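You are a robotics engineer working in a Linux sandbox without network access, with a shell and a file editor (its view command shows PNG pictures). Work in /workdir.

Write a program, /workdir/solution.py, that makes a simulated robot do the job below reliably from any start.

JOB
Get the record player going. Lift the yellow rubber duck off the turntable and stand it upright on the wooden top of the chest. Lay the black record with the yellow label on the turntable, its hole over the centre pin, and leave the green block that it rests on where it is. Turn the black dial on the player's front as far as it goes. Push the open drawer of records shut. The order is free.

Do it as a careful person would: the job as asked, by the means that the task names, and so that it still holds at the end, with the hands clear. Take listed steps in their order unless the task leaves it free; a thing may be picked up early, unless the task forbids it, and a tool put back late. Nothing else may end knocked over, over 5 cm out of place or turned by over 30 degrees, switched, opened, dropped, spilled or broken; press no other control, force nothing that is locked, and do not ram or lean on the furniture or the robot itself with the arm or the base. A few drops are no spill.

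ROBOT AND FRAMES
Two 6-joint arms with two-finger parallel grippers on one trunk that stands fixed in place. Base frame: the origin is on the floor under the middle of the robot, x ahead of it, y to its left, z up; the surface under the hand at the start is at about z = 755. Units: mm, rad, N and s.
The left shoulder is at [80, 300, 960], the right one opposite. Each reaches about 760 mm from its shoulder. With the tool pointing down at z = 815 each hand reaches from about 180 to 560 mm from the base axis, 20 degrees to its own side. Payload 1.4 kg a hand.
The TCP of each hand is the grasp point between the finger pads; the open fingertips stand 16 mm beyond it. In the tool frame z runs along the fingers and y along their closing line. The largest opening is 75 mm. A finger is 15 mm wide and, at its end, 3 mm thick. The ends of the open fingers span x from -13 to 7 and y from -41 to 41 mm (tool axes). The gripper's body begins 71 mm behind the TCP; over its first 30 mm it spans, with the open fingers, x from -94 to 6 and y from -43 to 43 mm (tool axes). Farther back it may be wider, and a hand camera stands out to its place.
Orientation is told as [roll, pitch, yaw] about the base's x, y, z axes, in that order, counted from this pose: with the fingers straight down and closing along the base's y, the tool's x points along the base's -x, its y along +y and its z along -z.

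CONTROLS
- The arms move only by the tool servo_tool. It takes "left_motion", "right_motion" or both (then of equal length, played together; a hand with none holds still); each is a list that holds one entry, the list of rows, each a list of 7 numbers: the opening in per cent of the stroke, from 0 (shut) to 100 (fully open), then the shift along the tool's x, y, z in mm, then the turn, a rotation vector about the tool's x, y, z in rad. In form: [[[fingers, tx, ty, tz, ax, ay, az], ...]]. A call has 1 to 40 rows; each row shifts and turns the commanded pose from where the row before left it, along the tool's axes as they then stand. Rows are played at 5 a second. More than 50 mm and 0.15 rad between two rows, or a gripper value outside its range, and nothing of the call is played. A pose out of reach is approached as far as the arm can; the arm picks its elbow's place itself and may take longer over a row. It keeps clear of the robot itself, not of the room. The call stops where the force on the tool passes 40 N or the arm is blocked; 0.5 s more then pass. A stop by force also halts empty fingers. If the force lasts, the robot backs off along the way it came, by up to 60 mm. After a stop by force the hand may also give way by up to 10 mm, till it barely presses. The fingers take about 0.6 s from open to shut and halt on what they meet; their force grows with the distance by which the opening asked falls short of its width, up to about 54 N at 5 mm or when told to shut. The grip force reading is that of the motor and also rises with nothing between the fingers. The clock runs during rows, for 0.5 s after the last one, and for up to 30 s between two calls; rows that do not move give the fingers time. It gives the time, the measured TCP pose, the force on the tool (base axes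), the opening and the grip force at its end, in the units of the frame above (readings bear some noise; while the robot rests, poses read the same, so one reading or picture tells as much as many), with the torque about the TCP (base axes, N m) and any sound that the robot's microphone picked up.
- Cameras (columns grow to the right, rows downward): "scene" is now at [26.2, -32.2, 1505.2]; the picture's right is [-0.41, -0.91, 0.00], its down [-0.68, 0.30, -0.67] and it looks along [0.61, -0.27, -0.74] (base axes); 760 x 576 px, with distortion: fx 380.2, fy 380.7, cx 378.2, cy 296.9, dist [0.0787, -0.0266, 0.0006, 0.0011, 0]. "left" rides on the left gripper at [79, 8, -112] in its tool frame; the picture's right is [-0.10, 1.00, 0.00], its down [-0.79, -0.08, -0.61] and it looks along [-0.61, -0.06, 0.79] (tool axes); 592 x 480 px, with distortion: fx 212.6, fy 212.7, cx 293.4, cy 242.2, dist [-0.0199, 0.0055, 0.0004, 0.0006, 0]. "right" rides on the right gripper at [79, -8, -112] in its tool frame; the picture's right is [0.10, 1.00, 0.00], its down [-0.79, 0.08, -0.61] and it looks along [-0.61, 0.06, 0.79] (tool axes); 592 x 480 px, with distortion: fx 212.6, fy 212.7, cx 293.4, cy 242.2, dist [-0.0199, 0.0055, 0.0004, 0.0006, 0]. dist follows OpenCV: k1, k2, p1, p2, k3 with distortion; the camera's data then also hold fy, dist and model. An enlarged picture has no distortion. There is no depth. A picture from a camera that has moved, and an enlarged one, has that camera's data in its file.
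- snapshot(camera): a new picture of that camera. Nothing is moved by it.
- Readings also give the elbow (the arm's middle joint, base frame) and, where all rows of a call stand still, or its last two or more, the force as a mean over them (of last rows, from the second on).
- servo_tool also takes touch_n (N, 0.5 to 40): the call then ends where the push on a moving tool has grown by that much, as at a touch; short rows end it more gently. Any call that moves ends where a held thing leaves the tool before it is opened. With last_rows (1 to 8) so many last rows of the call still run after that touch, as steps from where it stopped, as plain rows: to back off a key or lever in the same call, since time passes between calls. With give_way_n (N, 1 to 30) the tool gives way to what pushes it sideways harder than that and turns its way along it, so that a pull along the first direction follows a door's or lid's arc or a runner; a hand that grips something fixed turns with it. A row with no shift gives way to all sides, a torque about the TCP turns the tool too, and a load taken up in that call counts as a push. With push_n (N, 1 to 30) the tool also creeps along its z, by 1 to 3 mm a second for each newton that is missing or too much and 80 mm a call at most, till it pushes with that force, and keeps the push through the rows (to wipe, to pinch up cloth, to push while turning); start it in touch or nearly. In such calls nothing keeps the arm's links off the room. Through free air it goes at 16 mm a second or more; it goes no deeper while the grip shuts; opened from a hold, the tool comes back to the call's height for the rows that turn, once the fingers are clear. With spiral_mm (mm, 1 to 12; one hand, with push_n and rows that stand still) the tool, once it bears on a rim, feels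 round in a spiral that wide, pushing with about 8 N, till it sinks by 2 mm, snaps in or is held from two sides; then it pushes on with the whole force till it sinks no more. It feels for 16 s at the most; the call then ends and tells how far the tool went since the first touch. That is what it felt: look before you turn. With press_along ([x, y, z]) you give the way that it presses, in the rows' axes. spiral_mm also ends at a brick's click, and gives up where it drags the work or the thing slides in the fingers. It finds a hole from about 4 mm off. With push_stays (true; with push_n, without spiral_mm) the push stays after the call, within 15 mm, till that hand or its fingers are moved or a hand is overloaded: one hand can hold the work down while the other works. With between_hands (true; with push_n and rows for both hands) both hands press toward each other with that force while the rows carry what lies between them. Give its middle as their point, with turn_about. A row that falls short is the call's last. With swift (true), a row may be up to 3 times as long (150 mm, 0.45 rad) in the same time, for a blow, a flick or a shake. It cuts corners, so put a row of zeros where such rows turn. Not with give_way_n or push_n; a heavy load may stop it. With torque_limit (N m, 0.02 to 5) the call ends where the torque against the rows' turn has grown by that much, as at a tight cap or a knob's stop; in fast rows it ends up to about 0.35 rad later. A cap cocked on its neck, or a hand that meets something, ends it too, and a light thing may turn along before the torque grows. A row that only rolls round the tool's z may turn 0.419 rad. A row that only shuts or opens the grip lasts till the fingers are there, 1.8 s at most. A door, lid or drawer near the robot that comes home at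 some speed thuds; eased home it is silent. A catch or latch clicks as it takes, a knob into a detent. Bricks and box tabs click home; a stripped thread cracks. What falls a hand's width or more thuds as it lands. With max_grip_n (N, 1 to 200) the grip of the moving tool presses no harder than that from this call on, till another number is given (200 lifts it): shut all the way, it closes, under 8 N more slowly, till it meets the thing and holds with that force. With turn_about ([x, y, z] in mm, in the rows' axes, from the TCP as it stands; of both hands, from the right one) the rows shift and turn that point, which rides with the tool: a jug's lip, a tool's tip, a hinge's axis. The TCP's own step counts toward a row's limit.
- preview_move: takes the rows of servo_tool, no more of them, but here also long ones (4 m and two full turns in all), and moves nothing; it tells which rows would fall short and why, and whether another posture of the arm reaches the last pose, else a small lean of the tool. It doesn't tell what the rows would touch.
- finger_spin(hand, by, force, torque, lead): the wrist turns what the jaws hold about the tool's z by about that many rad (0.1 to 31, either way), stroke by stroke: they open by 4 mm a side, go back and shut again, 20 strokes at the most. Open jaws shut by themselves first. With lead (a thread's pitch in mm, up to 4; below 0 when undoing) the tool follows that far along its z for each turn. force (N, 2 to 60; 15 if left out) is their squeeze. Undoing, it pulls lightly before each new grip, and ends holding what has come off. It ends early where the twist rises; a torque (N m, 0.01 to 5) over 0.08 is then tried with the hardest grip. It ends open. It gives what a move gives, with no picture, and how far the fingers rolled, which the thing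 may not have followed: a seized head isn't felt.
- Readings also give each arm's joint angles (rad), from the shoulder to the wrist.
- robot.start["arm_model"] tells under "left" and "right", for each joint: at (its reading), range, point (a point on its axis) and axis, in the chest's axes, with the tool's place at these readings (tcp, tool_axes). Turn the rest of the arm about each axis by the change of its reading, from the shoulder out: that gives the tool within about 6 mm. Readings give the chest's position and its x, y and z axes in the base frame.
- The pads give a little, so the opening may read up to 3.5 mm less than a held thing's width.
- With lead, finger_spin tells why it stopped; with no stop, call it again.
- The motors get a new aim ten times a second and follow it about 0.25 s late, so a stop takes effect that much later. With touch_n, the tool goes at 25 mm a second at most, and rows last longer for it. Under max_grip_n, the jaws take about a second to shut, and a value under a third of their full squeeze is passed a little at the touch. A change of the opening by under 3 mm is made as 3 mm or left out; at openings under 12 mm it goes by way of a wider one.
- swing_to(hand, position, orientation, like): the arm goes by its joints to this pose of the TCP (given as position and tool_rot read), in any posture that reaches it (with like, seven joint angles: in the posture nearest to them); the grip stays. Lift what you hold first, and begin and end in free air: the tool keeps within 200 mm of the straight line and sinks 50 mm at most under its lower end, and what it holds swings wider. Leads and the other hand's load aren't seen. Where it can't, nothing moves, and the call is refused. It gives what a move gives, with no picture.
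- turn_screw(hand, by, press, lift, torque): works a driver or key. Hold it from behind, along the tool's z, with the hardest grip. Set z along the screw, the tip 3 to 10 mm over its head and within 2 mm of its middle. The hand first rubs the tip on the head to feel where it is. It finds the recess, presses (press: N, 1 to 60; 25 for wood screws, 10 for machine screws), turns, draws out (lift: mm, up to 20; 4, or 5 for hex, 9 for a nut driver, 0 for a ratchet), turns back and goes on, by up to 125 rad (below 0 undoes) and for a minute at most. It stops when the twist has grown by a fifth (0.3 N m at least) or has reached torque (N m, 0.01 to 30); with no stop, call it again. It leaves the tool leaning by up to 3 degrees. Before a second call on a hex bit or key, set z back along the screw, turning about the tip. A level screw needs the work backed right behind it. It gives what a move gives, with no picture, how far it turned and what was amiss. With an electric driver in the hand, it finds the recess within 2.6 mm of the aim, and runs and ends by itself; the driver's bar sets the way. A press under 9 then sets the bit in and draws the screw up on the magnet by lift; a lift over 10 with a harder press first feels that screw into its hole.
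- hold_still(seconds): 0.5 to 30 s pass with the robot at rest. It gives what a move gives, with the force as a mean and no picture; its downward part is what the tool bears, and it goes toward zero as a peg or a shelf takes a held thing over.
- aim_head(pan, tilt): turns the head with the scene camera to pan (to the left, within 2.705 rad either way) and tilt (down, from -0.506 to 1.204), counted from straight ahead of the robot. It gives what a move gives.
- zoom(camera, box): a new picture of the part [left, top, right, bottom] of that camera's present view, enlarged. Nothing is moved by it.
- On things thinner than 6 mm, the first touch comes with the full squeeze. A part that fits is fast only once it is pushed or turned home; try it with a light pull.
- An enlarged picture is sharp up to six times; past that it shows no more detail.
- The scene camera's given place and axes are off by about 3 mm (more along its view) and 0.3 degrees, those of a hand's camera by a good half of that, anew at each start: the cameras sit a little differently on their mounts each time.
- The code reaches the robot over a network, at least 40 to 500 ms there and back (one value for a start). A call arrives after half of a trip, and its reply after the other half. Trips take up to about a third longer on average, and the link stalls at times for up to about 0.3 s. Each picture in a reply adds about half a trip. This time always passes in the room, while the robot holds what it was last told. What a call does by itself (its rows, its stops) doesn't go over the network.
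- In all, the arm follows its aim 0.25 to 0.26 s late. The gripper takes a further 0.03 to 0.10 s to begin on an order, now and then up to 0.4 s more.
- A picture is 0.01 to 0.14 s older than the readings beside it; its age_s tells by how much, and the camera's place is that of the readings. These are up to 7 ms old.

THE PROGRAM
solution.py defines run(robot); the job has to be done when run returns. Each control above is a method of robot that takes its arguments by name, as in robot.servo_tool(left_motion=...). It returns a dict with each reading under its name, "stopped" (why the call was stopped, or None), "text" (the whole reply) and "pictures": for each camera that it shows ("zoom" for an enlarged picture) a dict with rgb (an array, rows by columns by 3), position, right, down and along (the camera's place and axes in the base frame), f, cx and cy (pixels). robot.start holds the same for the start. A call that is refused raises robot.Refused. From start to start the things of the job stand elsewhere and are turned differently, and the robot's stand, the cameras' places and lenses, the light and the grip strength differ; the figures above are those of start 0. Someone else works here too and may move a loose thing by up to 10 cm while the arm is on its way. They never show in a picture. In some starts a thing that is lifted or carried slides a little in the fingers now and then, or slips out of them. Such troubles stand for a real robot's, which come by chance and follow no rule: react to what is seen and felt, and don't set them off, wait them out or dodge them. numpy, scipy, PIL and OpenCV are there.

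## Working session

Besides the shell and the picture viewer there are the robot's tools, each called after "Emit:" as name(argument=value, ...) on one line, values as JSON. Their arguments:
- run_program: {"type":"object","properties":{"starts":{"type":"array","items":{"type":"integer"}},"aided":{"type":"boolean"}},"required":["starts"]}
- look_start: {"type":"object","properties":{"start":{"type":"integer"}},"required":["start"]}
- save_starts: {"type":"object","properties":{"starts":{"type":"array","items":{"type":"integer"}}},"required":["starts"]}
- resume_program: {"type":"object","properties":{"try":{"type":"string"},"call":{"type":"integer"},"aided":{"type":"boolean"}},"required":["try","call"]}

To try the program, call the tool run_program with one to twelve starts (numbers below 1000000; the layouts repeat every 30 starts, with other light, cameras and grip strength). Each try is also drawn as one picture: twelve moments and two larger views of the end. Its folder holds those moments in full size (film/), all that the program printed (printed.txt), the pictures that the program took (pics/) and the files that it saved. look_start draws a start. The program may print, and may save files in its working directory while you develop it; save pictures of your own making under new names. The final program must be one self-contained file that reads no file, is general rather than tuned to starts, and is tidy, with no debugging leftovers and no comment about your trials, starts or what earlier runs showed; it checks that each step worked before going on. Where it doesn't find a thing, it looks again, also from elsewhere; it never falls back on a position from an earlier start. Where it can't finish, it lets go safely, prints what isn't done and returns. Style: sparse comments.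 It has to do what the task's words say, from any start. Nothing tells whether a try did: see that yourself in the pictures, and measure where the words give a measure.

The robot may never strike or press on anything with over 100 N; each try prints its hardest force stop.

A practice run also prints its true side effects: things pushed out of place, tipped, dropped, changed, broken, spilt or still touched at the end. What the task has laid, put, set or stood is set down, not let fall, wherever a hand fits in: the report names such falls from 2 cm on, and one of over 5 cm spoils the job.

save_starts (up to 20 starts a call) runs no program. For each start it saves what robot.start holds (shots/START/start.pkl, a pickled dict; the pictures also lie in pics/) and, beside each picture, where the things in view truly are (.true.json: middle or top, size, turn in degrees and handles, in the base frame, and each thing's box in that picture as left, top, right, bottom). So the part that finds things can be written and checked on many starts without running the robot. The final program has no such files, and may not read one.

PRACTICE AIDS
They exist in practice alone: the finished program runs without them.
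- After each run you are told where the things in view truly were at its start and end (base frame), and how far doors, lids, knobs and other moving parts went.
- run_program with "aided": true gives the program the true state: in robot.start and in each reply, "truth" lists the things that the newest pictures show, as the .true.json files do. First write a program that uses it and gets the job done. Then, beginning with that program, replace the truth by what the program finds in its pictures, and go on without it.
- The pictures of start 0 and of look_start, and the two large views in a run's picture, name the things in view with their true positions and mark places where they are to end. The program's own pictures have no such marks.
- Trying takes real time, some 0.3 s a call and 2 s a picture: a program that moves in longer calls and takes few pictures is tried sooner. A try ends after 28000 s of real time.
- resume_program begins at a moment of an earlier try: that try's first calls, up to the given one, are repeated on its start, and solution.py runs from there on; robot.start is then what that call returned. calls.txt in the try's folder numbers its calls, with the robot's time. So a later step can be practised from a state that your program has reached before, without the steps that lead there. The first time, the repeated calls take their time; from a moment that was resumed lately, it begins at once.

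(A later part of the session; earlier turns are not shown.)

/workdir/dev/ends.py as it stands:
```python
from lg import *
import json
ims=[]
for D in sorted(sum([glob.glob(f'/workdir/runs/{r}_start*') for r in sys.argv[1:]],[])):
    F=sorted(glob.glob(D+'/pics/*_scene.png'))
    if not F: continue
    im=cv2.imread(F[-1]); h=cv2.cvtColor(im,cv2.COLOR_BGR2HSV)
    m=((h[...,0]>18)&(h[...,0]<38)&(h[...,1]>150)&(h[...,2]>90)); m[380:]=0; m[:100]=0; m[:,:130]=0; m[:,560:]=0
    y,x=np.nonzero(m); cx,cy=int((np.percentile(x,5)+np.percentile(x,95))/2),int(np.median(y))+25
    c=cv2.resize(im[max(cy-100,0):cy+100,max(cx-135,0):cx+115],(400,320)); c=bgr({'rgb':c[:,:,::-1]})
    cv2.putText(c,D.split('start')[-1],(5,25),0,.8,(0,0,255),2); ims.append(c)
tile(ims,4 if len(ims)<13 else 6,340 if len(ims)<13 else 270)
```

View /workdir/dev/t.jpg

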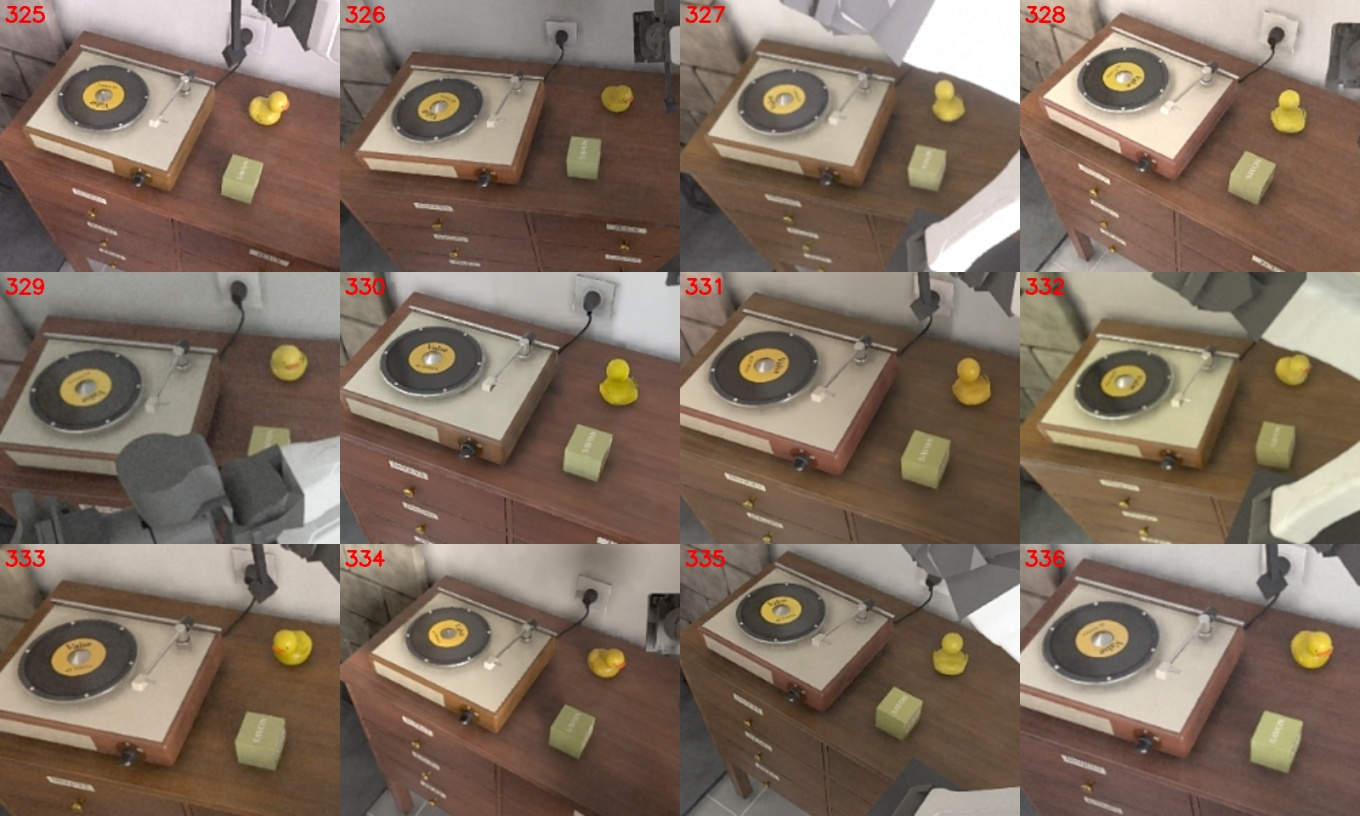

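View /workdir/runs/039_start326/film.png

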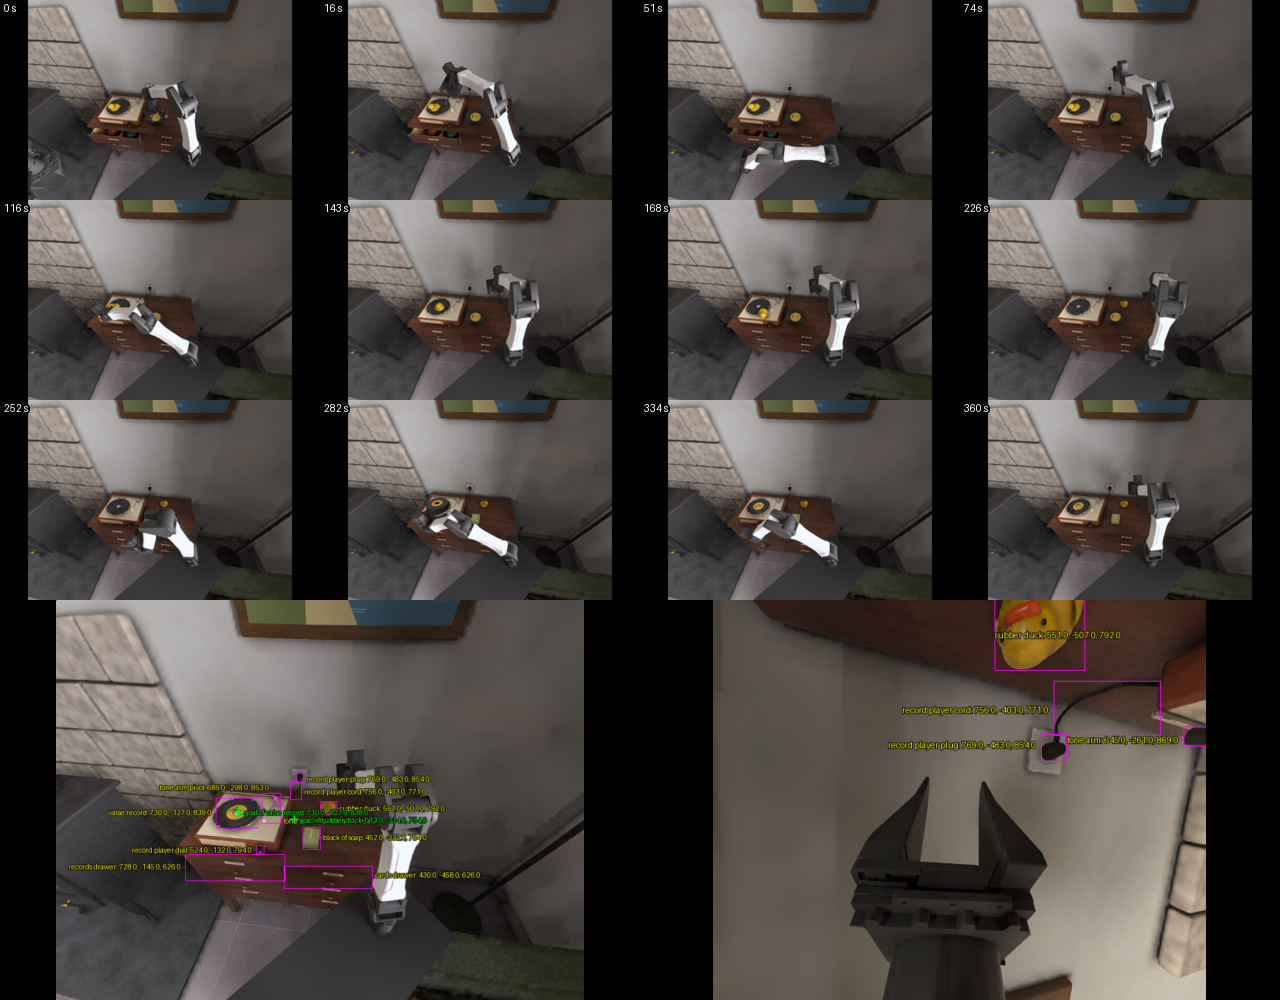

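Emit:
run_program(starts=[337,338,339,340,341,342,343,344,345,346,347,348])

```text
start 337: the program ran to its end; ended at 243 s after 112 calls; force stops 0; side effects: none; picture: runs/040_start337/film.png
truly, at the start (base frame, mm): rubber duck middle [721.0, -74.0, 885.0], turned 160.0 degrees; music chest top top [631.0, -258.0, 763.0], turned -135.0 degrees; valse record middle [470.0, -251.0, 824.0], turned -45.0 degrees; turntable top [754.0, -56.0, 847.0], turned -135.0 degrees; record player dial middle [549.0, -53.0, 803.0], turned to 0.0 degrees (shut 0.0, open 60.0); records drawer middle [703.0, -23.0, 635.0], slid to 70.0 (shut 0.0, open 299.0); block of soap middle [470.0, -251.0, 793.0], turned -45.0 degrees; cards drawer middle [444.0, -376.0, 635.0], slid to 0.0 (shut 0.0, open 299.0); tone arm middle [665.0, -186.0, 878.0], turned to -13.6 degrees (shut -14.0, open 0.0); tone arm pivot middle [704.0, -225.0, 862.0], turned to 0.0 degrees (shut 0.0, open 36.0); record player cord middle [772.0, -332.0, 780.0]; record player plug middle [783.0, -412.0, 863.0], turned -135.0 degrees; record player middle [726.0, -84.0, 805.0], turned -135.0 degrees; maps drawer middle [444.0, -376.0, 483.0], slid to 0.0 (shut 0.0, open 299.0); tango record middle [601.0, -55.0, 598.0], turned -37.0 degrees; turntable middle [754.0, -56.0, 842.0], turned to 0.0 degrees (shut 0.0, open 360.0)
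truly, at the end (base frame, mm): rubber duck middle [639.0, -417.0, 801.0], turned 156.0 degrees; music chest top top [631.0, -258.0, 763.0], turned -135.0 degrees; valse record middle [754.0, -55.0, 848.0], turned -180.0 degrees; turntable top [754.0, -56.0, 847.0], turned 160.0 degrees; record player dial middle [549.0, -53.0, 803.0], turned to 60.0 degrees (shut 0.0, open 60.0); records drawer middle [752.0, -73.0, 635.0], slid to 0.1 (shut 0.0, open 299.0); tone arm middle [665.0, -186.0, 878.0], turned to -13.7 degrees (shut -14.0, open 0.0); tone arm pivot middle [704.0, -225.0, 862.0], turned to 0.0 degrees (shut 0.0, open 36.0); block of soap middle [470.0, -251.0, 793.0], turned -45.0 degrees; turntable middle [754.0, -56.0, 842.0], turned to 4744.8 degrees (shut 0.0, open 360.0); record player middle [726.0, -84.0, 805.0], turned -135.0 degrees
truly, parts that move: record player dial turns from 0 (shut) to 60 (open) degrees: 0 at the start, 0 to 60 on the way, 60 at the end; records drawer slides from 0 (shut) to 299 (open) mm: 70 at the start, 0.1 to 70 on the way, 0.1 at the end; cards drawer slides from 0 (shut) to 299 (open) mm: 0 at the start, 0 to 0 on the way, 0 at the end; tone arm turns from -14 (shut) to 0 (open) degrees: -13.6 at the start, -13.7 to -13.6 on the way, -13.7 at the end; tone arm pivot turns from 0 (shut) to 36 (open) degrees: 0 at the start, 0 to 0 on the way, 0 at the end; maps drawer slides from 0 (shut) to 299 (open) mm: 0 at the start, 0 to 0 on the way, 0 at the end; turntable turns from 0 (shut) to 360 (open) degrees: 0 at the start, -3.7 to 4744.8 on the way, 4744.8 at the end; candles drawer slides from 0 (shut) to 299 (open) mm: 0 at the start, 0 to 0 on the way, 0 at the end
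Done.

start 338: the program ran to its end; ended at 310 s after 135 calls; force stops 0; side effects: none; picture: runs/040_start338/film.png
truly, at the start (base frame, mm): rubber duck middle [708.0, -84.0, 872.0], turned 108.0 degrees; music chest top top [633.0, -265.0, 750.0], turned -132.0 degrees; valse record middle [472.0, -269.0, 811.0], turned -42.0 degrees; turntable top [743.0, -55.0, 834.0], turned -132.0 degrees; record player dial middle [538.0, -66.0, 790.0], turned to 0.0 degrees (shut 0.0, open 60.0); records drawer middle [690.0, -26.0, 622.0], slid to 70.0 (shut 0.0, open 299.0)
truly, at the end (base frame, mm): rubber duck middle [617.0, -405.0, 788.0], turned 28.0 degrees; music chest top top [633.0, -265.0, 750.0], turned -132.0 degrees; valse record middle [743.0, -55.0, 835.0], turned 139.0 degrees; turntable top [743.0, -55.0, 834.0], turned 42.0 degrees; record player dial middle [538.0, -66.0, 790.0], turned to 60.0 degrees (shut 0.0, open 60.0); records drawer middle [742.0, -73.0, 622.0], slid to -0.0 (shut 0.0, open 299.0); tone arm middle [662.0, -191.0, 865.0], turned to -13.7 degrees (shut -14.0, open 0.0); tone arm pivot middle [703.0, -227.0, 849.0], turned to 0.0 degrees (shut 0.0, open 36.0); turntable middle [743.0, -55.0, 829.0], turned to 4865.8 degrees (shut 0.0, open 360.0)
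truly, parts that move: record player dial turns from 0 (shut) to 60 (open) degrees: 0 at the start, 0 to 60 on the way, 60 at the end; records drawer slides from 0 (shut) to 299 (open) mm: 70 at the start, -0 to 70 on the way, -0 at the end; tone arm turns from -14 (shut) to 0 (open) degrees: -13.6 at the start, -13.7 to -13.6 on the way, -13.7 at the end; tone arm pivot turns from 0 (shut) to 36 (open) degrees: 0 at the start, 0 to 0 on the way, 0 at the end; cards drawer slides from 0 (shut) to 299 (open) mm: 0 at the start, 0 to 0 on the way, 0 at the end; turntable turns from 0 (shut) to 360 (open) degrees: -0 at the start, -2.5 to 4865.8 on the way, 4865.8 at the end; candles drawer slides from 0 (shut) to 299 (open) mm: 0 at the start, 0 to 0 on the way, 0 at the end; batteries drawer slides from 0 (shut) to 299 (open) mm: 0 at the start, 0 to 0 on the way, 0 at the end
Done.

start 339: the program ran to its end; ended at 411 s after 148 calls; force stops 0; side effects: none; picture: runs/040_start339/film.png
truly, at the start (base frame, mm): rubber duck middle [791.0, -38.0, 879.0], turned -37.0 degrees; music chest top top [646.0, -286.0, 758.0], turned -129.0 degrees; valse record middle [485.0, -297.0, 819.0], turned -39.0 degrees; turntable top [747.0, -72.0, 842.0], turned -129.0 degrees; record player dial middle [542.0, -92.0, 798.0], turned to 0.0 degrees (shut 0.0, open 60.0); records drawer middle [692.0, -45.0, 629.0], slid to 70.0 (shut 0.0, open 299.0); block of soap middle [485.0, -297.0, 788.0], turned -39.0 degrees; tone arm middle [672.0, -211.0, 872.0], turned to -13.6 degrees (shut -14.0, open 0.0); cards drawer middle [473.0, -424.0, 629.0], slid to 0.0 (shut 0.0, open 299.0); tone arm pivot middle [714.0, -245.0, 857.0], turned to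 0.0 degrees (shut 0.0, open 36.0); record player middle [721.0, -103.0, 800.0], turned -129.0 degrees; record player cord middle [794.0, -345.0, 775.0]; tango record middle [594.0, -88.0, 593.0], turned -31.0 degrees; turntable middle [747.0, -72.0, 836.0], turned to 0.0 degrees (shut 0.0, open 360.0); record player plug middle [813.0, -423.0, 858.0], turned -129.0 degrees; maps drawer middle [473.0, -424.0, 477.0], slid to 0.0 (shut 0.0, open 299.0)
truly, at the end (base frame, mm): rubber duck middle [647.0, -440.0, 795.0], turned -157.0 degrees; music chest top top [646.0, -286.0, 758.0], turned -129.0 degrees; valse record middle [747.0, -71.0, 843.0], turned -166.0 degrees; turntable top [747.0, -72.0, 842.0], turned -46.0 degrees; record player dial middle [542.0, -92.0, 798.0], turned to 60.0 degrees (shut 0.0, open 60.0); records drawer middle [746.0, -89.0, 629.0], slid to -0.0 (shut 0.0, open 299.0); block of soap middle [485.0, -297.0, 788.0], turned -39.0 degrees; cards drawer middle [473.0, -424.0, 629.0], slid to 0.0 (shut 0.0, open 299.0); record player plug middle [813.0, -423.0, 858.0], turned -129.0 degrees; tone arm pivot middle [714.0, -245.0, 857.0], turned to 0.0 degrees (shut 0.0, open 36.0); tone arm middle [672.0, -211.0, 872.0], turned to -13.7 degrees (shut -14.0, open 0.0); record player cord middle [794.0, -345.0, 775.0]
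truly, parts that move: record player dial turns from 0 (shut) to 60 (open) degrees: 0 at the start, 0 to 60 on the way, 60 at the end; records drawer slides from 0 (shut) to 299 (open) mm: 70 at the start, -0 to 70 on the way, -0 at the end; tone arm turns from -14 (shut) to 0 (open) degrees: -13.6 at the start, -13.7 to -13.6 on the way, -13.7 at the end; cards drawer slides from 0 (shut) to 299 (open) mm: 0 at the start, 0 to 0 on the way, 0 at the end; tone arm pivot turns from 0 (shut) to 36 (open) degrees: 0 at the start, 0 to 0 on the way, 0 at the end; turntable turns from 0 (shut) to 360 (open) degrees: 0 at the start, -1.9 to 2132.9 on the way, 2132.9 at the end; maps drawer slides from 0 (shut) to 299 (open) mm: 0 at the start, 0 to 0 on the way, 0 at the end; candles drawer slides from 0 (shut) to 299 (open) mm: 0 at the start, 0 to 0 on the way, 0 at the end
Done.

start 340: the program ran to its end; ended at 338 s after 126 calls; force stops 0; side effects: none; picture: runs/040_start340/film.png
truly, at the start (base frame, mm): rubber duck middle [567.0, 104.0, 885.0], turned 138.0 degrees; music chest top top [687.0, -111.0, 763.0], turned -84.0 degrees; valse record middle [581.0, -233.0, 824.0], turned 6.0 degrees; turntable top [604.0, 112.0, 847.0], turned -84.0 degrees; record player dial middle [475.0, -48.0, 803.0], turned to 0.0 degrees (shut 0.0, open 60.0); records drawer middle [547.0, 91.0, 635.0], slid to 70.0 (shut 0.0, open 299.0); block of soap middle [581.0, -233.0, 793.0], turned 6.0 degrees; turntable middle [604.0, 112.0, 842.0], turned to 0.0 degrees (shut 0.0, open 360.0); record player middle [608.0, 72.0, 806.0], turned -84.0 degrees; gavotte record middle [487.0, 180.0, 599.0], turned 108.0 degrees; cards drawer middle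 [663.0, -330.0, 635.0], slid to 0.0 (shut 0.0, open 299.0); tone arm middle [651.0, -39.0, 878.0], turned to -13.6 degrees (shut -14.0, open 0.0); tone arm pivot middle [705.0, -33.0, 862.0], turned to 0.0 degrees (shut 0.0, open 36.0); tango record middle [508.0, -9.0, 599.0], turned 14.0 degrees
truly, at the end (base frame, mm): rubber duck middle [734.0, -378.0, 801.0], turned 172.0 degrees; music chest top top [687.0, -111.0, 763.0], turned -84.0 degrees; valse record middle [604.0, 111.0, 848.0], turned 44.0 degrees; turntable top [604.0, 112.0, 847.0], turned 58.0 degrees; record player dial middle [475.0, -48.0, 803.0], turned to 60.0 degrees (shut 0.0, open 60.0); records drawer middle [616.0, 99.0, 635.0], slid to -0.0 (shut 0.0, open 299.0); block of soap middle [581.0, -233.0, 793.0], turned 6.0 degrees; tone arm middle [651.0, -39.0, 878.0], turned to -13.7 degrees (shut -14.0, open 0.0); cards drawer middle [663.0, -330.0, 635.0], slid to 0.0 (shut 0.0, open 299.0); tone arm pivot middle [705.0, -33.0, 862.0], turned to 0.0 degrees (shut 0.0, open 36.0); record player middle [608.0, 72.0, 806.0], turned -84.0 degrees
truly, parts that move: record player dial turns from 0 (shut) to 60 (open) degrees: 0 at the start, 0 to 60 on the way, 60 at the end; records drawer slides from 0 (shut) to 299 (open) mm: 70 at the start, 0 to 70 on the way, -0 at the end; turntable turns from 0 (shut) to 360 (open) degrees: 0 at the start, -58.5 to 2633.5 on the way, 2633.5 at the end; cards drawer slides from 0 (shut) to 299 (open) mm: 0 at the start, 0 to 0 on the way, 0 at the end; tone arm turns from -14 (shut) to 0 (open) degrees: -13.6 at the start, -13.7 to -13.6 on the way, -13.7 at the end; tone arm pivot turns from 0 (shut) to 36 (open) degrees: 0 at the start, 0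 to 0 on the way, 0 at the end; turntable turns from 0 (shut) to 360 (open) degrees: 0 at the start, -58.4 to 5.1 on the way, -58.4 at the end; candles drawer slides from 0 (shut) to 299 (open) mm: 0 at the start, 0 to 0 on the way, 0 at the end
Done.

start 341: the program ran to its end; ended at 304 s after 132 calls; force stops 0; side effects: none; picture: runs/040_start341/film.png
truly, at the start (base frame, mm): rubber duck middle [673.0, -74.0, 879.0], turned 22.0 degrees; music chest top top [555.0, -223.0, 758.0], turned -141.0 degrees; valse record middle [395.0, -199.0, 819.0], turned -51.0 degrees; turntable top [698.0, -34.0, 842.0], turned -141.0 degrees; record player dial middle [494.0, -11.0, 798.0], turned to 0.0 degrees (shut 0.0, open 60.0); records drawer middle [651.0, 4.0, 629.0], slid to 70.0 (shut 0.0, open 299.0); block of soap middle [395.0, -199.0, 788.0], turned -51.0 degrees; tone arm middle [596.0, -155.0, 872.0], turned to -13.6 degrees (shut -14.0, open 0.0); tone arm pivot middle [630.0, -197.0, 857.0], turned to 0.0 degrees (shut 0.0, open 36.0); cards drawer middle [357.0, -321.0, 629.0], slid to 0.0 (shut 0.0, open 299.0); record player plug middle [690.0, -391.0, 858.0], turned -141.0 degrees; record player cord middle [687.0, -311.0, 775.0]; record player middle [667.0, -59.0, 800.0], turned -141.0 degrees; turntable middle [698.0, -34.0, 836.0], turned to 0.0 degrees (shut 0.0, open 360.0); maps drawer middle [357.0, -321.0, 477.0], slid to 0.0 (shut 0.0, open 299.0); java record middle [664.0, -167.0, 593.0], turned 145.0 degrees
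truly, at the end (base frame, mm): rubber duck middle [531.0, -347.0, 795.0], turned -11.0 degrees; music chest top top [555.0, -223.0, 758.0], turned -141.0 degrees; valse record middle [699.0, -34.0, 843.0], turned 104.0 degrees; turntable top [698.0, -34.0, 842.0], turned 66.0 degrees; record player dial middle [494.0, -11.0, 798.0], turned to 60.0 degrees (shut 0.0, open 60.0); records drawer middle [694.0, -51.0, 629.0], slid to -0.0 (shut 0.0, open 299.0); tone arm middle [596.0, -155.0, 872.0], turned to -13.7 degrees (shut -14.0, open 0.0); tone arm pivot middle [631.0, -197.0, 857.0], turned to 0.0 degrees (shut 0.0, open 36.0); turntable middle [698.0, -34.0, 836.0], turned to 4832.8 degrees (shut 0.0, open 360.0); record player plug middle [690.0, -391.0, 858.0], turned -141.0 degrees
truly, parts that move: record player dial turns from 0 (shut) to 60 (open) degrees: 0 at the start, 0 to 60 on the way, 60 at the end; records drawer slides from 0 (shut) to 299 (open) mm: 70 at the start, -0 to 70 on the way, -0 at the end; tone arm turns from -14 (shut) to 0 (open) degrees: -13.6 at the start, -13.7 to -13.6 on the way, -13.7 at the end; tone arm pivot turns from 0 (shut) to 36 (open) degrees: 0 at the start, 0 to 0 on the way, 0 at the end; cards drawer slides from 0 (shut) to 299 (open) mm: 0 at the start, 0 to 0 on the way, 0 at the end; turntable turns from 0 (shut) to 360 (open) degrees: 0 at the start, 0 to 4832.8 on the way, 4832.8 at the end; maps drawer slides from 0 (shut) to 299 (open) mm: 0 at the start, 0 to 0 on the way, 0 at the end; candles drawer slides from 0 (shut) to 299 (open) mm: 0 at the start, 0 to 0 on the way, 0 at the end
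Done.

start 342: the program ran to its end; ended at 378 s after 151 calls; force stops 0; side effects: none; picture: runs/040_start342/film.png
truly, at the start (base frame, mm): rubber duck middle [772.0, -92.0, 887.0], turned -95.0 degrees; music chest top top [648.0, -270.0, 765.0], turned -131.0 degrees; valse record middle [487.0, -277.0, 826.0], turned -41.0 degrees; turntable top [754.0, -57.0, 849.0], turned -131.0 degrees; record player dial middle [549.0, -73.0, 805.0], turned to 0.0 degrees (shut 0.0, open 60.0); records drawer middle [700.0, -30.0, 636.0], slid to 70.0 (shut 0.0, open 299.0); block of soap middle [487.0, -277.0, 795.0], turned -41.0 degrees; cards drawer middle [472.0, -403.0, 636.0], slid to 0.0 (shut 0.0, open 299.0); tone arm middle [676.0, -195.0, 879.0], turned to -13.6 degrees (shut -14.0, open 0.0); tone arm pivot middle [718.0, -230.0, 864.0], turned to 0.0 degrees (shut 0.0, open 36.0); record player middle [728.0, -88.0, 807.0], turned -131.0 degrees; record player cord middle [795.0, -331.0, 782.0]; tango record middle [601.0, -70.0, 600.0], turned -33.0 degrees; maps drawer middle [472.0, -403.0, 484.0], slid to 0.0 (shut 0.0, open 299.0); record player plug middle [813.0, -410.0, 865.0], turned -131.0 degrees; turntable middle [754.0, -57.0, 843.0], turned to 0.0 degrees (shut 0.0, open 360.0)
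truly, at the end (base frame, mm): rubber duck middle [658.0, -425.0, 802.0], turned 170.0 degrees; music chest top top [648.0, -270.0, 765.0], turned -131.0 degrees; valse record middle [754.0, -58.0, 850.0], turned 36.0 degrees; turntable top [754.0, -57.0, 849.0], turned -180.0 degrees; record player dial middle [549.0, -73.0, 805.0], turned to 60.0 degrees (shut 0.0, open 60.0); records drawer middle [753.0, -75.0, 636.0], slid to -0.0 (shut 0.0, open 299.0); tone arm middle [676.0, -195.0, 879.0], turned to -13.7 degrees (shut -14.0, open 0.0); tone arm pivot middle [718.0, -230.0, 864.0], turned to 0.0 degrees (shut 0.0, open 36.0); turntable middle [754.0, -57.0, 843.0], turned to 4729.2 degrees (shut 0.0, open 360.0); block of soap middle [487.0, -277.0, 795.0], turned -41.0 degrees; record player middle [728.0, -88.0, 807.0], turned -131.0 degrees
truly, parts that move: record player dial turns from 0 (shut) to 60 (open) degrees: 0 at the start, 0 to 60 on the way, 60 at the end; records drawer slides from 0 (shut) to 299 (open) mm: 70 at the start, -0 to 70 on the way, -0 at the end; cards drawer slides from 0 (shut) to 299 (open) mm: 0 at the start, 0 to 0 on the way, 0 at the end; tone arm turns from -14 (shut) to 0 (open) degrees: -13.6 at the start, -13.7 to -13.6 on the way, -13.7 at the end; tone arm pivot turns from 0 (shut) to 36 (open) degrees: 0 at the start, 0 to 0 on the way, 0 at the end; maps drawer slides from 0 (shut) to 299 (open) mm: 0 at the start, 0 to 0 on the way, 0 at the end; turntable turns from 0 (shut) to 360 (open) degrees: 0 at the start, 0 to 4729.2 on the way, 4729.2 at the end; candles drawer slides from 0 (shut) to 299 (open) mm: 0 at the start, 0 to 0 on the way, 0 at the end
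Done.

start 343: the program ran to its end; ended at 456 s after 159 calls; force stops 0; side effects: none; picture: runs/040_start343/film.png
truly, at the start (base frame, mm): rubber duck middle [784.0, -55.0, 878.0], turned -134.0 degrees; music chest top top [648.0, -291.0, 756.0], turned -132.0 degrees; valse record middle [487.0, -294.0, 817.0], turned -42.0 degrees; turntable top [759.0, -82.0, 840.0], turned -132.0 degrees; record player dial middle [554.0, -92.0, 796.0], turned to 0.0 degrees (shut 0.0, open 60.0); records drawer middle [706.0, -52.0, 628.0], slid to 70.0 (shut 0.0, open 299.0); block of soap middle [487.0, -294.0, 786.0], turned -42.0 degrees; cards drawer middle [469.0, -421.0, 628.0], slid to 0.0 (shut 0.0, open 299.0); tone arm middle [678.0, -218.0, 870.0], turned to -13.6 degrees (shut -14.0, open 0.0); tone arm pivot middle [719.0, -254.0, 855.0], turned to 0.0 degrees (shut 0.0, open 36.0); record player middle [732.0, -111.0, 798.0], turned -132.0 degrees; record player cord middle [793.0, -357.0, 773.0]; tango record middle [606.0, -91.0, 591.0], turned -34.0 degrees; turntable middle [759.0, -82.0, 835.0], turned to -0.0 degrees (shut 0.0, open 360.0); maps drawer middle [469.0, -421.0, 476.0], slid to 0.0 (shut 0.0, open 299.0)
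truly, at the end (base frame, mm): rubber duck middle [620.0, -434.0, 794.0], turned -16.0 degrees; music chest top top [648.0, -291.0, 756.0], turned -132.0 degrees; valse record middle [759.0, -82.0, 841.0], turned 160.0 degrees; turntable top [759.0, -82.0, 840.0], turned 162.0 degrees; record player dial middle [554.0, -92.0, 796.0], turned to 60.0 degrees (shut 0.0, open 60.0); records drawer middle [758.0, -99.0, 628.0], slid to -0.0 (shut 0.0, open 299.0); block of soap middle [487.0, -294.0, 786.0], turned -42.0 degrees; cards drawer middle [469.0, -421.0, 628.0], slid to 0.0 (shut 0.0, open 299.0); record player plug middle [809.0, -436.0, 856.0], turned -132.0 degrees; tone arm pivot middle [719.0, -254.0, 855.0], turned to 0.0 degrees (shut 0.0, open 36.0); tone arm middle [678.0, -218.0, 871.0], turned to -13.7 degrees (shut -14.0, open 0.0); record player cord middle [793.0, -357.0, 773.0]
truly, parts that move: record player dial turns from 0 (shut) to 60 (open) degrees: 0 at the start, 0 to 60 on the way, 60 at the end; records drawer slides from 0 (shut) to 299 (open) mm: 70 at the start, -0 to 70 on the way, -0 at the end; cards drawer slides from 0 (shut) to 299 (open) mm: 0 at the start, 0 to 0 on the way, 0 at the end; tone arm turns from -14 (shut) to 0 (open) degrees: -13.6 at the start, -13.7 to -13.6 on the way, -13.7 at the end; tone arm pivot turns from 0 (shut) to 36 (open) degrees: 0 at the start, 0 to 0 on the way, 0 at the end; turntable turns from 0 (shut) to 360 (open) degrees: -0 at the start, -116.4 to 2616.5 on the way, 2616.5 at the end; maps drawer slides from 0 (shut) to 299 (open) mm: 0 at the start, 0 to 0 on the way, 0 at the end; candles drawer slides from 0 (shut) to 299 (open) mm: 0 at the start, 0 to 0 on the way, 0 at the end
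Done.

start 344: the program ran to its end; ended at 283 s after 117 calls; force stops 0; side effects: none; picture: runs/040_start344/film.png
truly, at the start (base frame, mm): rubber duck middle [761.0, -158.0, 881.0], turned -177.0 degrees; valse record middle [440.0, -324.0, 820.0], turned -46.0 degrees; turntable top [726.0, -130.0, 843.0], turned -136.0 degrees; record player dial middle [520.0, -126.0, 799.0], turned to 0.0 degrees (shut 0.0, open 60.0); records drawer middle [674.0, -97.0, 631.0], slid to 70.0 (shut 0.0, open 299.0); block of soap middle [440.0, -324.0, 789.0], turned -46.0 degrees; tone arm middle [636.0, -260.0, 874.0], turned to -13.6 degrees (shut -14.0, open 0.0); tone arm pivot middle [674.0, -299.0, 858.0], turned to 0.0 degrees (shut 0.0, open 36.0); cards drawer middle [413.0, -448.0, 631.0], slid to 0.0 (shut 0.0, open 299.0); record player middle [697.0, -158.0, 802.0], turned -136.0 degrees; turntable middle [726.0, -130.0, 838.0], turned to 0.0 degrees (shut 0.0, open 360.0); tango record middle [572.0, -128.0, 595.0], turned -38.0 degrees; record player plug middle [752.0, -487.0, 859.0], turned -136.0 degrees; java record middle [704.0, -265.0, 595.0], turned 150.0 degrees; maps drawer middle [413.0, -448.0, 479.0], slid to 0.0 (shut 0.0, open 299.0)
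truly, at the end (base frame, mm): rubber duck middle [588.0, -475.0, 797.0], turned -174.0 degrees; music chest top top [601.0, -332.0, 760.0], turned -136.0 degrees; valse record middle [725.0, -130.0, 844.0], turned 34.0 degrees; turntable top [726.0, -130.0, 843.0], turned -76.0 degrees; record player dial middle [520.0, -126.0, 799.0], turned to 60.0 degrees (shut 0.0, open 60.0); records drawer middle [723.0, -147.0, 631.0], slid to -0.0 (shut 0.0, open 299.0); block of soap middle [440.0, -324.0, 789.0], turned -46.0 degrees; record player plug middle [752.0, -487.0, 859.0], turned -136.0 degrees; tone arm pivot middle [674.0, -299.0, 858.0], turned to 0.0 degrees (shut 0.0, open 36.0); tone arm middle [636.0, -260.0, 874.0], turned to -13.7 degrees (shut -14.0, open 0.0); record player cord middle [741.0, -406.0, 776.0]; cards drawer middle [413.0, -448.0, 631.0], slid to 0.0 (shut 0.0, open 299.0)
truly, parts that move: record player dial turns from 0 (shut) to 60 (open) degrees: 0 at the start, 0 to 60 on the way, 60 at the end; records drawer slides from 0 (shut) to 299 (open) mm: 70 at the start, 0 to 70 on the way, -0 at the end; tone arm turns from -14 (shut) to 0 (open) degrees: -13.6 at the start, -13.7 to -13.6 on the way, -13.7 at the end; tone arm pivot turns from 0 (shut) to 36 (open) degrees: 0 at the start, 0 to 0 on the way, 0 at the end; cards drawer slides from 0 (shut) to 299 (open) mm: 0 at the start, 0 to 0 on the way, 0 at the end; turntable turns from 0 (shut) to 360 (open) degrees: 0 at the start, -2.9 to 2329.8 on the way, 2329.8 at the end; maps drawer slides from 0 (shut) to 299 (open) mm: 0 at the start, 0 to 0 on the way, 0 at the end; candles drawer slides from 0 (shut) to 299 (open) mm: 0 at the start, 0 to 0 on the way, 0 at the end
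Done.

start 345: the program ran to its end; ended at 312 s after 119 calls; force stops 0; side effects: none; picture: runs/040_start345/film.png
truly, at the start (base frame, mm): rubber duck middle [542.0, -570.0, 877.0], turned 65.0 degrees; music chest top top [282.0, -658.0, 755.0], turned -174.0 degrees; valse record middle [161.0, -551.0, 816.0], turned -84.0 degrees; turntable top [505.0, -577.0, 839.0], turned -174.0 degrees; record player dial middle [346.0, -446.0, 795.0], turned to 0.0 degrees (shut 0.0, open 60.0); records drawer middle [485.0, -520.0, 626.0], slid to 70.0 (shut 0.0, open 299.0); block of soap middle [161.0, -551.0, 785.0], turned -84.0 degrees; tone arm middle [353.0, -623.0, 869.0], turned to -13.6 degrees (shut -14.0, open 0.0); tone arm pivot middle [359.0, -677.0, 854.0], turned to 0.0 degrees (shut 0.0, open 36.0); record player cord middle [345.0, -803.0, 772.0]; record player plug middle [303.0, -873.0, 855.0], turned -174.0 degrees; cards drawer middle [62.0, -632.0, 626.0], slid to 0.0 (shut 0.0, open 299.0); record player middle [465.0, -581.0, 797.0], turned -174.0 degrees; turntable middle [505.0, -577.0, 833.0], turned to -0.0 degrees (shut 0.0, open 360.0); tango record middle [386.0, -480.0, 590.0], turned -76.0 degrees; candle snuffer middle [436.0, 309.0, 472.0], turned 101.0 degrees
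truly, at the end (base frame, mm): rubber duck middle [190.0, -769.0, 792.0], turned 34.0 degrees; music chest top top [282.0, -658.0, 755.0], turned -174.0 degrees; valse record middle [505.0, -578.0, 840.0], turned 53.0 degrees; turntable top [505.0, -577.0, 839.0], turned 27.0 degrees; record player dial middle [346.0, -447.0, 795.0], turned to 60.0 degrees (shut 0.0, open 60.0); records drawer middle [492.0, -590.0, 626.0], slid to -0.0 (shut 0.0, open 299.0)
truly, parts that move: record player dial turns from 0 (shut) to 60 (open) degrees: 0 at the start, 0 to 60 on the way, 60 at the end; records drawer slides from 0 (shut) to 299 (open) mm: 70 at the start, -0 to 70 on the way, -0 at the end; tone arm turns from -14 (shut) to 0 (open) degrees: -13.6 at the start, -13.7 to -13.6 on the way, -13.7 at the end; tone arm pivot turns from 0 (shut) to 36 (open) degrees: 0 at the start, 0 to 0 on the way, 0 at the end; cards drawer slides from 0 (shut) to 299 (open) mm: 0 at the start, 0 to 0 on the way, 0 at the end; turntable turns from 0 (shut) to 360 (open) degrees: -0 at the start, -0.3 to 3177.1 on the way, 3177.1 at the end; maps drawer slides from 0 (shut) to 299 (open) mm: 0 at the start, 0 to 0 on the way, 0 at the end; candles drawer slides from 0 (shut) to 299 (open) mm: 0 at the start, 0 to 0 on the way, 0 at the end
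Done.

start 346: the program ran to its end; ended at 283 s after 116 calls; force stops 0; side effects: none; picture: runs/040_start346/film.png
truly, at the start (base frame, mm): rubber duck middle [728.0, -205.0, 879.0], turned -39.0 degrees; valse record middle [448.0, -325.0, 818.0], turned -51.0 degrees; turntable top [751.0, -159.0, 841.0], turned -141.0 degrees; record player dial middle [547.0, -136.0, 797.0], turned to 0.0 degrees (shut 0.0, open 60.0); records drawer middle [703.0, -122.0, 629.0], slid to 70.0 (shut 0.0, open 299.0); block of soap middle [448.0, -325.0, 787.0], turned -51.0 degrees; tone arm middle [649.0, -280.0, 871.0], turned to -13.6 degrees (shut -14.0, open 0.0); tone arm pivot middle [683.0, -323.0, 856.0], turned to 0.0 degrees (shut 0.0, open 36.0); cards drawer middle [410.0, -446.0, 629.0], slid to 0.0 (shut 0.0, open 299.0); record player middle [720.0, -184.0, 799.0], turned -141.0 degrees; turntable middle [751.0, -159.0, 836.0], turned to 0.0 degrees (shut 0.0, open 360.0); tango record middle [598.0, -143.0, 592.0], turned -43.0 degrees; record player plug middle [743.0, -517.0, 857.0], turned -141.0 degrees; maps drawer middle [410.0, -446.0, 477.0], slid to 0.0 (shut 0.0, open 299.0); java record middle [716.0, -292.0, 592.0], turned 145.0 degrees
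truly, at the end (base frame, mm): rubber duck middle [558.0, -465.0, 795.0], turned -20.0 degrees; music chest top top [608.0, -348.0, 757.0], turned -141.0 degrees; valse record middle [752.0, -159.0, 842.0], turned -154.0 degrees; turntable top [751.0, -159.0, 841.0], turned 101.0 degrees; record player dial middle [547.0, -136.0, 797.0], turned to 60.0 degrees (shut 0.0, open 60.0); records drawer middle [747.0, -177.0, 629.0], slid to -0.0 (shut 0.0, open 299.0); tone arm middle [649.0, -280.0, 872.0], turned to -13.7 degrees (shut -14.0, open 0.0); tone arm pivot middle [683.0, -323.0, 856.0], turned to 0.0 degrees (shut 0.0, open 36.0)
truly, parts that move: record player dial turns from 0 (shut) to 60 (open) degrees: 0 at the start, 0 to 60 on the way, 60 at the end; records drawer slides from 0 (shut) to 299 (open) mm: 70 at the start, -0 to 70 on the way, -0 at the end; tone arm turns from -14 (shut) to 0 (open) degrees: -13.6 at the start, -13.7 to -13.6 on the way, -13.7 at the end; tone arm pivot turns from 0 (shut) to 36 (open) degrees: 0 at the start, 0 to 0 on the way, 0 at the end; cards drawer slides from 0 (shut) to 299 (open) mm: 0 at the start, 0 to 0 on the way, 0 at the end; turntable turns from 0 (shut) to 360 (open) degrees: 0 at the start, 0 to 3478.5 on the way, 3478.5 at the end; maps drawer slides from 0 (shut) to 299 (open) mm: 0 at the start, 0 to 0 on the way, 0 at the end; candles drawer slides from 0 (shut) to 299 (open) mm: 0 at the start, 0 to 0 on the way, 0 at the end
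Done.

start 347: the program ran to its end; ended at 271 s after 115 calls; force stops 0; side effects: none; picture: runs/040_start347/film.png
truly, at the start (base frame, mm): rubber duck middle [753.0, -29.0, 879.0], turned 56.0 degrees; music chest top top [682.0, -243.0, 757.0], turned -130.0 degrees; valse record middle [521.0, -250.0, 818.0], turned -40.0 degrees; turntable top [787.0, -30.0, 841.0], turned -130.0 degrees; record player dial middle [582.0, -46.0, 797.0], turned to 0.0 degrees (shut 0.0, open 60.0); records drawer middle [733.0, -2.0, 628.0], slid to 70.0 (shut 0.0, open 299.0); block of soap middle [521.0, -250.0, 787.0], turned -40.0 degrees; cards drawer middle [506.0, -377.0, 628.0], slid to 0.0 (shut 0.0, open 299.0); tone arm middle [710.0, -168.0, 871.0], turned to -13.6 degrees (shut -14.0, open 0.0); tone arm pivot middle [751.0, -203.0, 856.0], turned to 0.0 degrees (shut 0.0, open 36.0); maps drawer middle [506.0, -377.0, 476.0], slid to 0.0 (shut 0.0, open 299.0); record player middle [761.0, -61.0, 799.0], turned -130.0 degrees; record player cord middle [829.0, -304.0, 774.0]
truly, at the end (base frame, mm): rubber duck middle [679.0, -387.0, 794.0], turned 57.0 degrees; music chest top top [682.0, -243.0, 757.0], turned -130.0 degrees; valse record middle [787.0, -30.0, 842.0], turned 120.0 degrees; turntable top [787.0, -30.0, 841.0], turned 94.0 degrees; record player dial middle [582.0, -46.0, 797.0], turned to 60.0 degrees (shut 0.0, open 60.0); records drawer middle [786.0, -48.0, 628.0], slid to -0.0 (shut 0.0, open 299.0); tone arm middle [710.0, -168.0, 871.0], turned to -13.7 degrees (shut -14.0, open 0.0); tone arm pivot middle [751.0, -203.0, 856.0], turned to 0.0 degrees (shut 0.0, open 36.0); block of soap middle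 [521.0, -250.0, 787.0], turned -40.0 degrees
truly, parts that move: record player dial turns from 0 (shut) to 60 (open) degrees: 0 at the start, 0 to 60 on the way, 60 at the end; records drawer slides from 0 (shut) to 299 (open) mm: 70 at the start, -0 to 70 on the way, -0 at the end; cards drawer slides from 0 (shut) to 299 (open) mm: 0 at the start, 0 to 0 on the way, 0 at the end; tone arm turns from -14 (shut) to 0 (open) degrees: -13.6 at the start, -13.7 to -13.6 on the way, -13.7 at the end; tone arm pivot turns from 0 (shut) to 36 (open) degrees: 0 at the start, 0 to 0 on the way, 0 at the end; maps drawer slides from 0 (shut) to 299 (open) mm: 0 at the start, 0 to 0 on the way, 0 at the end; turntable turns from 0 (shut) to 360 (open) degrees: -0 at the start, -3.4 to 2330.6 on the way, 2330.6 at the end; candles drawer slides from 0 (shut) to 299 (open) mm: 0 at the start, 0 to 0 on the way, 0 at the end
Done.

start 348: the program ran to its end; ended at 325 s after 119 calls; force stops 0; side effects: none; picture: runs/040_start348/film.png
truly, at the start (base frame, mm): rubber duck middle [485.0, -597.0, 872.0], turned -129.0 degrees; music chest top top [251.0, -638.0, 750.0], turned -174.0 degrees; valse record middle [129.0, -533.0, 811.0], turned -84.0 degrees; turntable top [474.0, -556.0, 834.0], turned -174.0 degrees; record player dial middle [314.0, -426.0, 790.0], turned to 0.0 degrees (shut 0.0, open 60.0); records drawer middle [453.0, -498.0, 622.0], slid to 70.0 (shut 0.0, open 299.0); tone arm middle [322.0, -603.0, 865.0], turned to -13.6 degrees (shut -14.0, open 0.0); block of soap middle [129.0, -533.0, 780.0], turned -84.0 degrees; tone arm pivot middle [329.0, -657.0, 849.0], turned to 0.0 degrees (shut 0.0, open 36.0);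 record player middle [434.0, -560.0, 792.0], turned -174.0 degrees; turntable middle [474.0, -556.0, 829.0], turned to -0.0 degrees (shut 0.0, open 360.0); record player plug middle [274.0, -853.0, 850.0], turned -174.0 degrees; record player cord middle [315.0, -783.0, 767.0]; cards drawer middle [31.0, -615.0, 622.0], slid to 0.0 (shut 0.0, open 299.0)
truly, at the end (base frame, mm): rubber duck middle [184.0, -729.0, 788.0], turned -135.0 degrees; music chest top top [251.0, -638.0, 750.0], turned -174.0 degrees; valse record middle [473.0, -556.0, 835.0], turned -41.0 degrees; turntable top [474.0, -556.0, 834.0], turned -60.0 degrees; record player dial middle [314.0, -427.0, 790.0], turned to 60.0 degrees (shut 0.0, open 60.0); records drawer middle [461.0, -568.0, 622.0], slid to -0.0 (shut 0.0, open 299.0)
truly, parts that move: record player dial turns from 0 (shut) to 60 (open) degrees: 0 at the start, 0 to 60 on the way, 60 at the end; records drawer slides from 0 (shut) to 299 (open) mm: 70 at the start, -0 to 70 on the way, -0 at the end; tone arm turns from -14 (shut) to 0 (open) degrees: -13.6 at the start, -13.7 to -13.6 on the way, -13.7 at the end; tone arm pivot turns from 0 (shut) to 36 (open) degrees: 0 at the start, 0 to 0 on the way, 0 at the end; turntable turns from 0 (shut) to 360 (open) degrees: -0 at the start, -6.8 to 3053.7 on the way, 3053.7 at the end; cards drawer slides from 0 (shut) to 299 (open) mm: 0 at the start, 0 to 0 on the way, 0 at the end; candles drawer slides from 0 (shut) to 299 (open) mm: 0 at the start, 0 to 0 on the way, 0 at the end; batteries drawer slides from 0 (shut) to 299 (open) mm: 0 at the start, 0 to 0 on the way, 0 at the end
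Done.
```

```bash
cd /workdir/dev; python ends.py 040; cd ..; md5sum solution.py runs/039_start325/solution.py runs/040_start348/solution.py; cat runs/039_*/printed.txt runs/040_*/printed.txt | sort | uniq -c
```

```text
e3b32623828ccb40410ec099829eff54  solution.py
e3b32623828ccb40410ec099829eff54  runs/039_start325/solution.py
e3b32623828ccb40410ec099829eff54  runs/040_start348/solution.py
     24 Done.
      1 Hitch: the hand has lost its load.
```

View /workdir/dev/t.jpg

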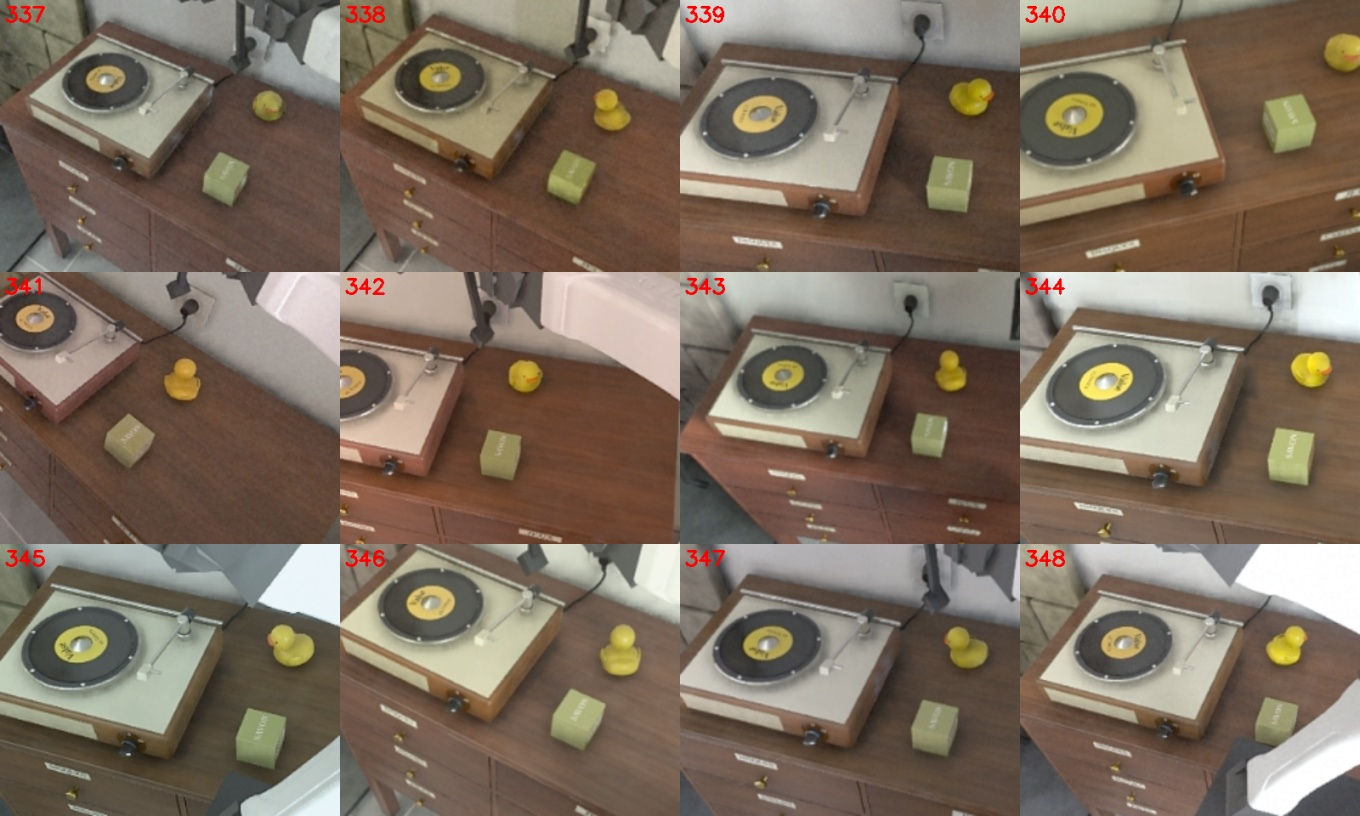

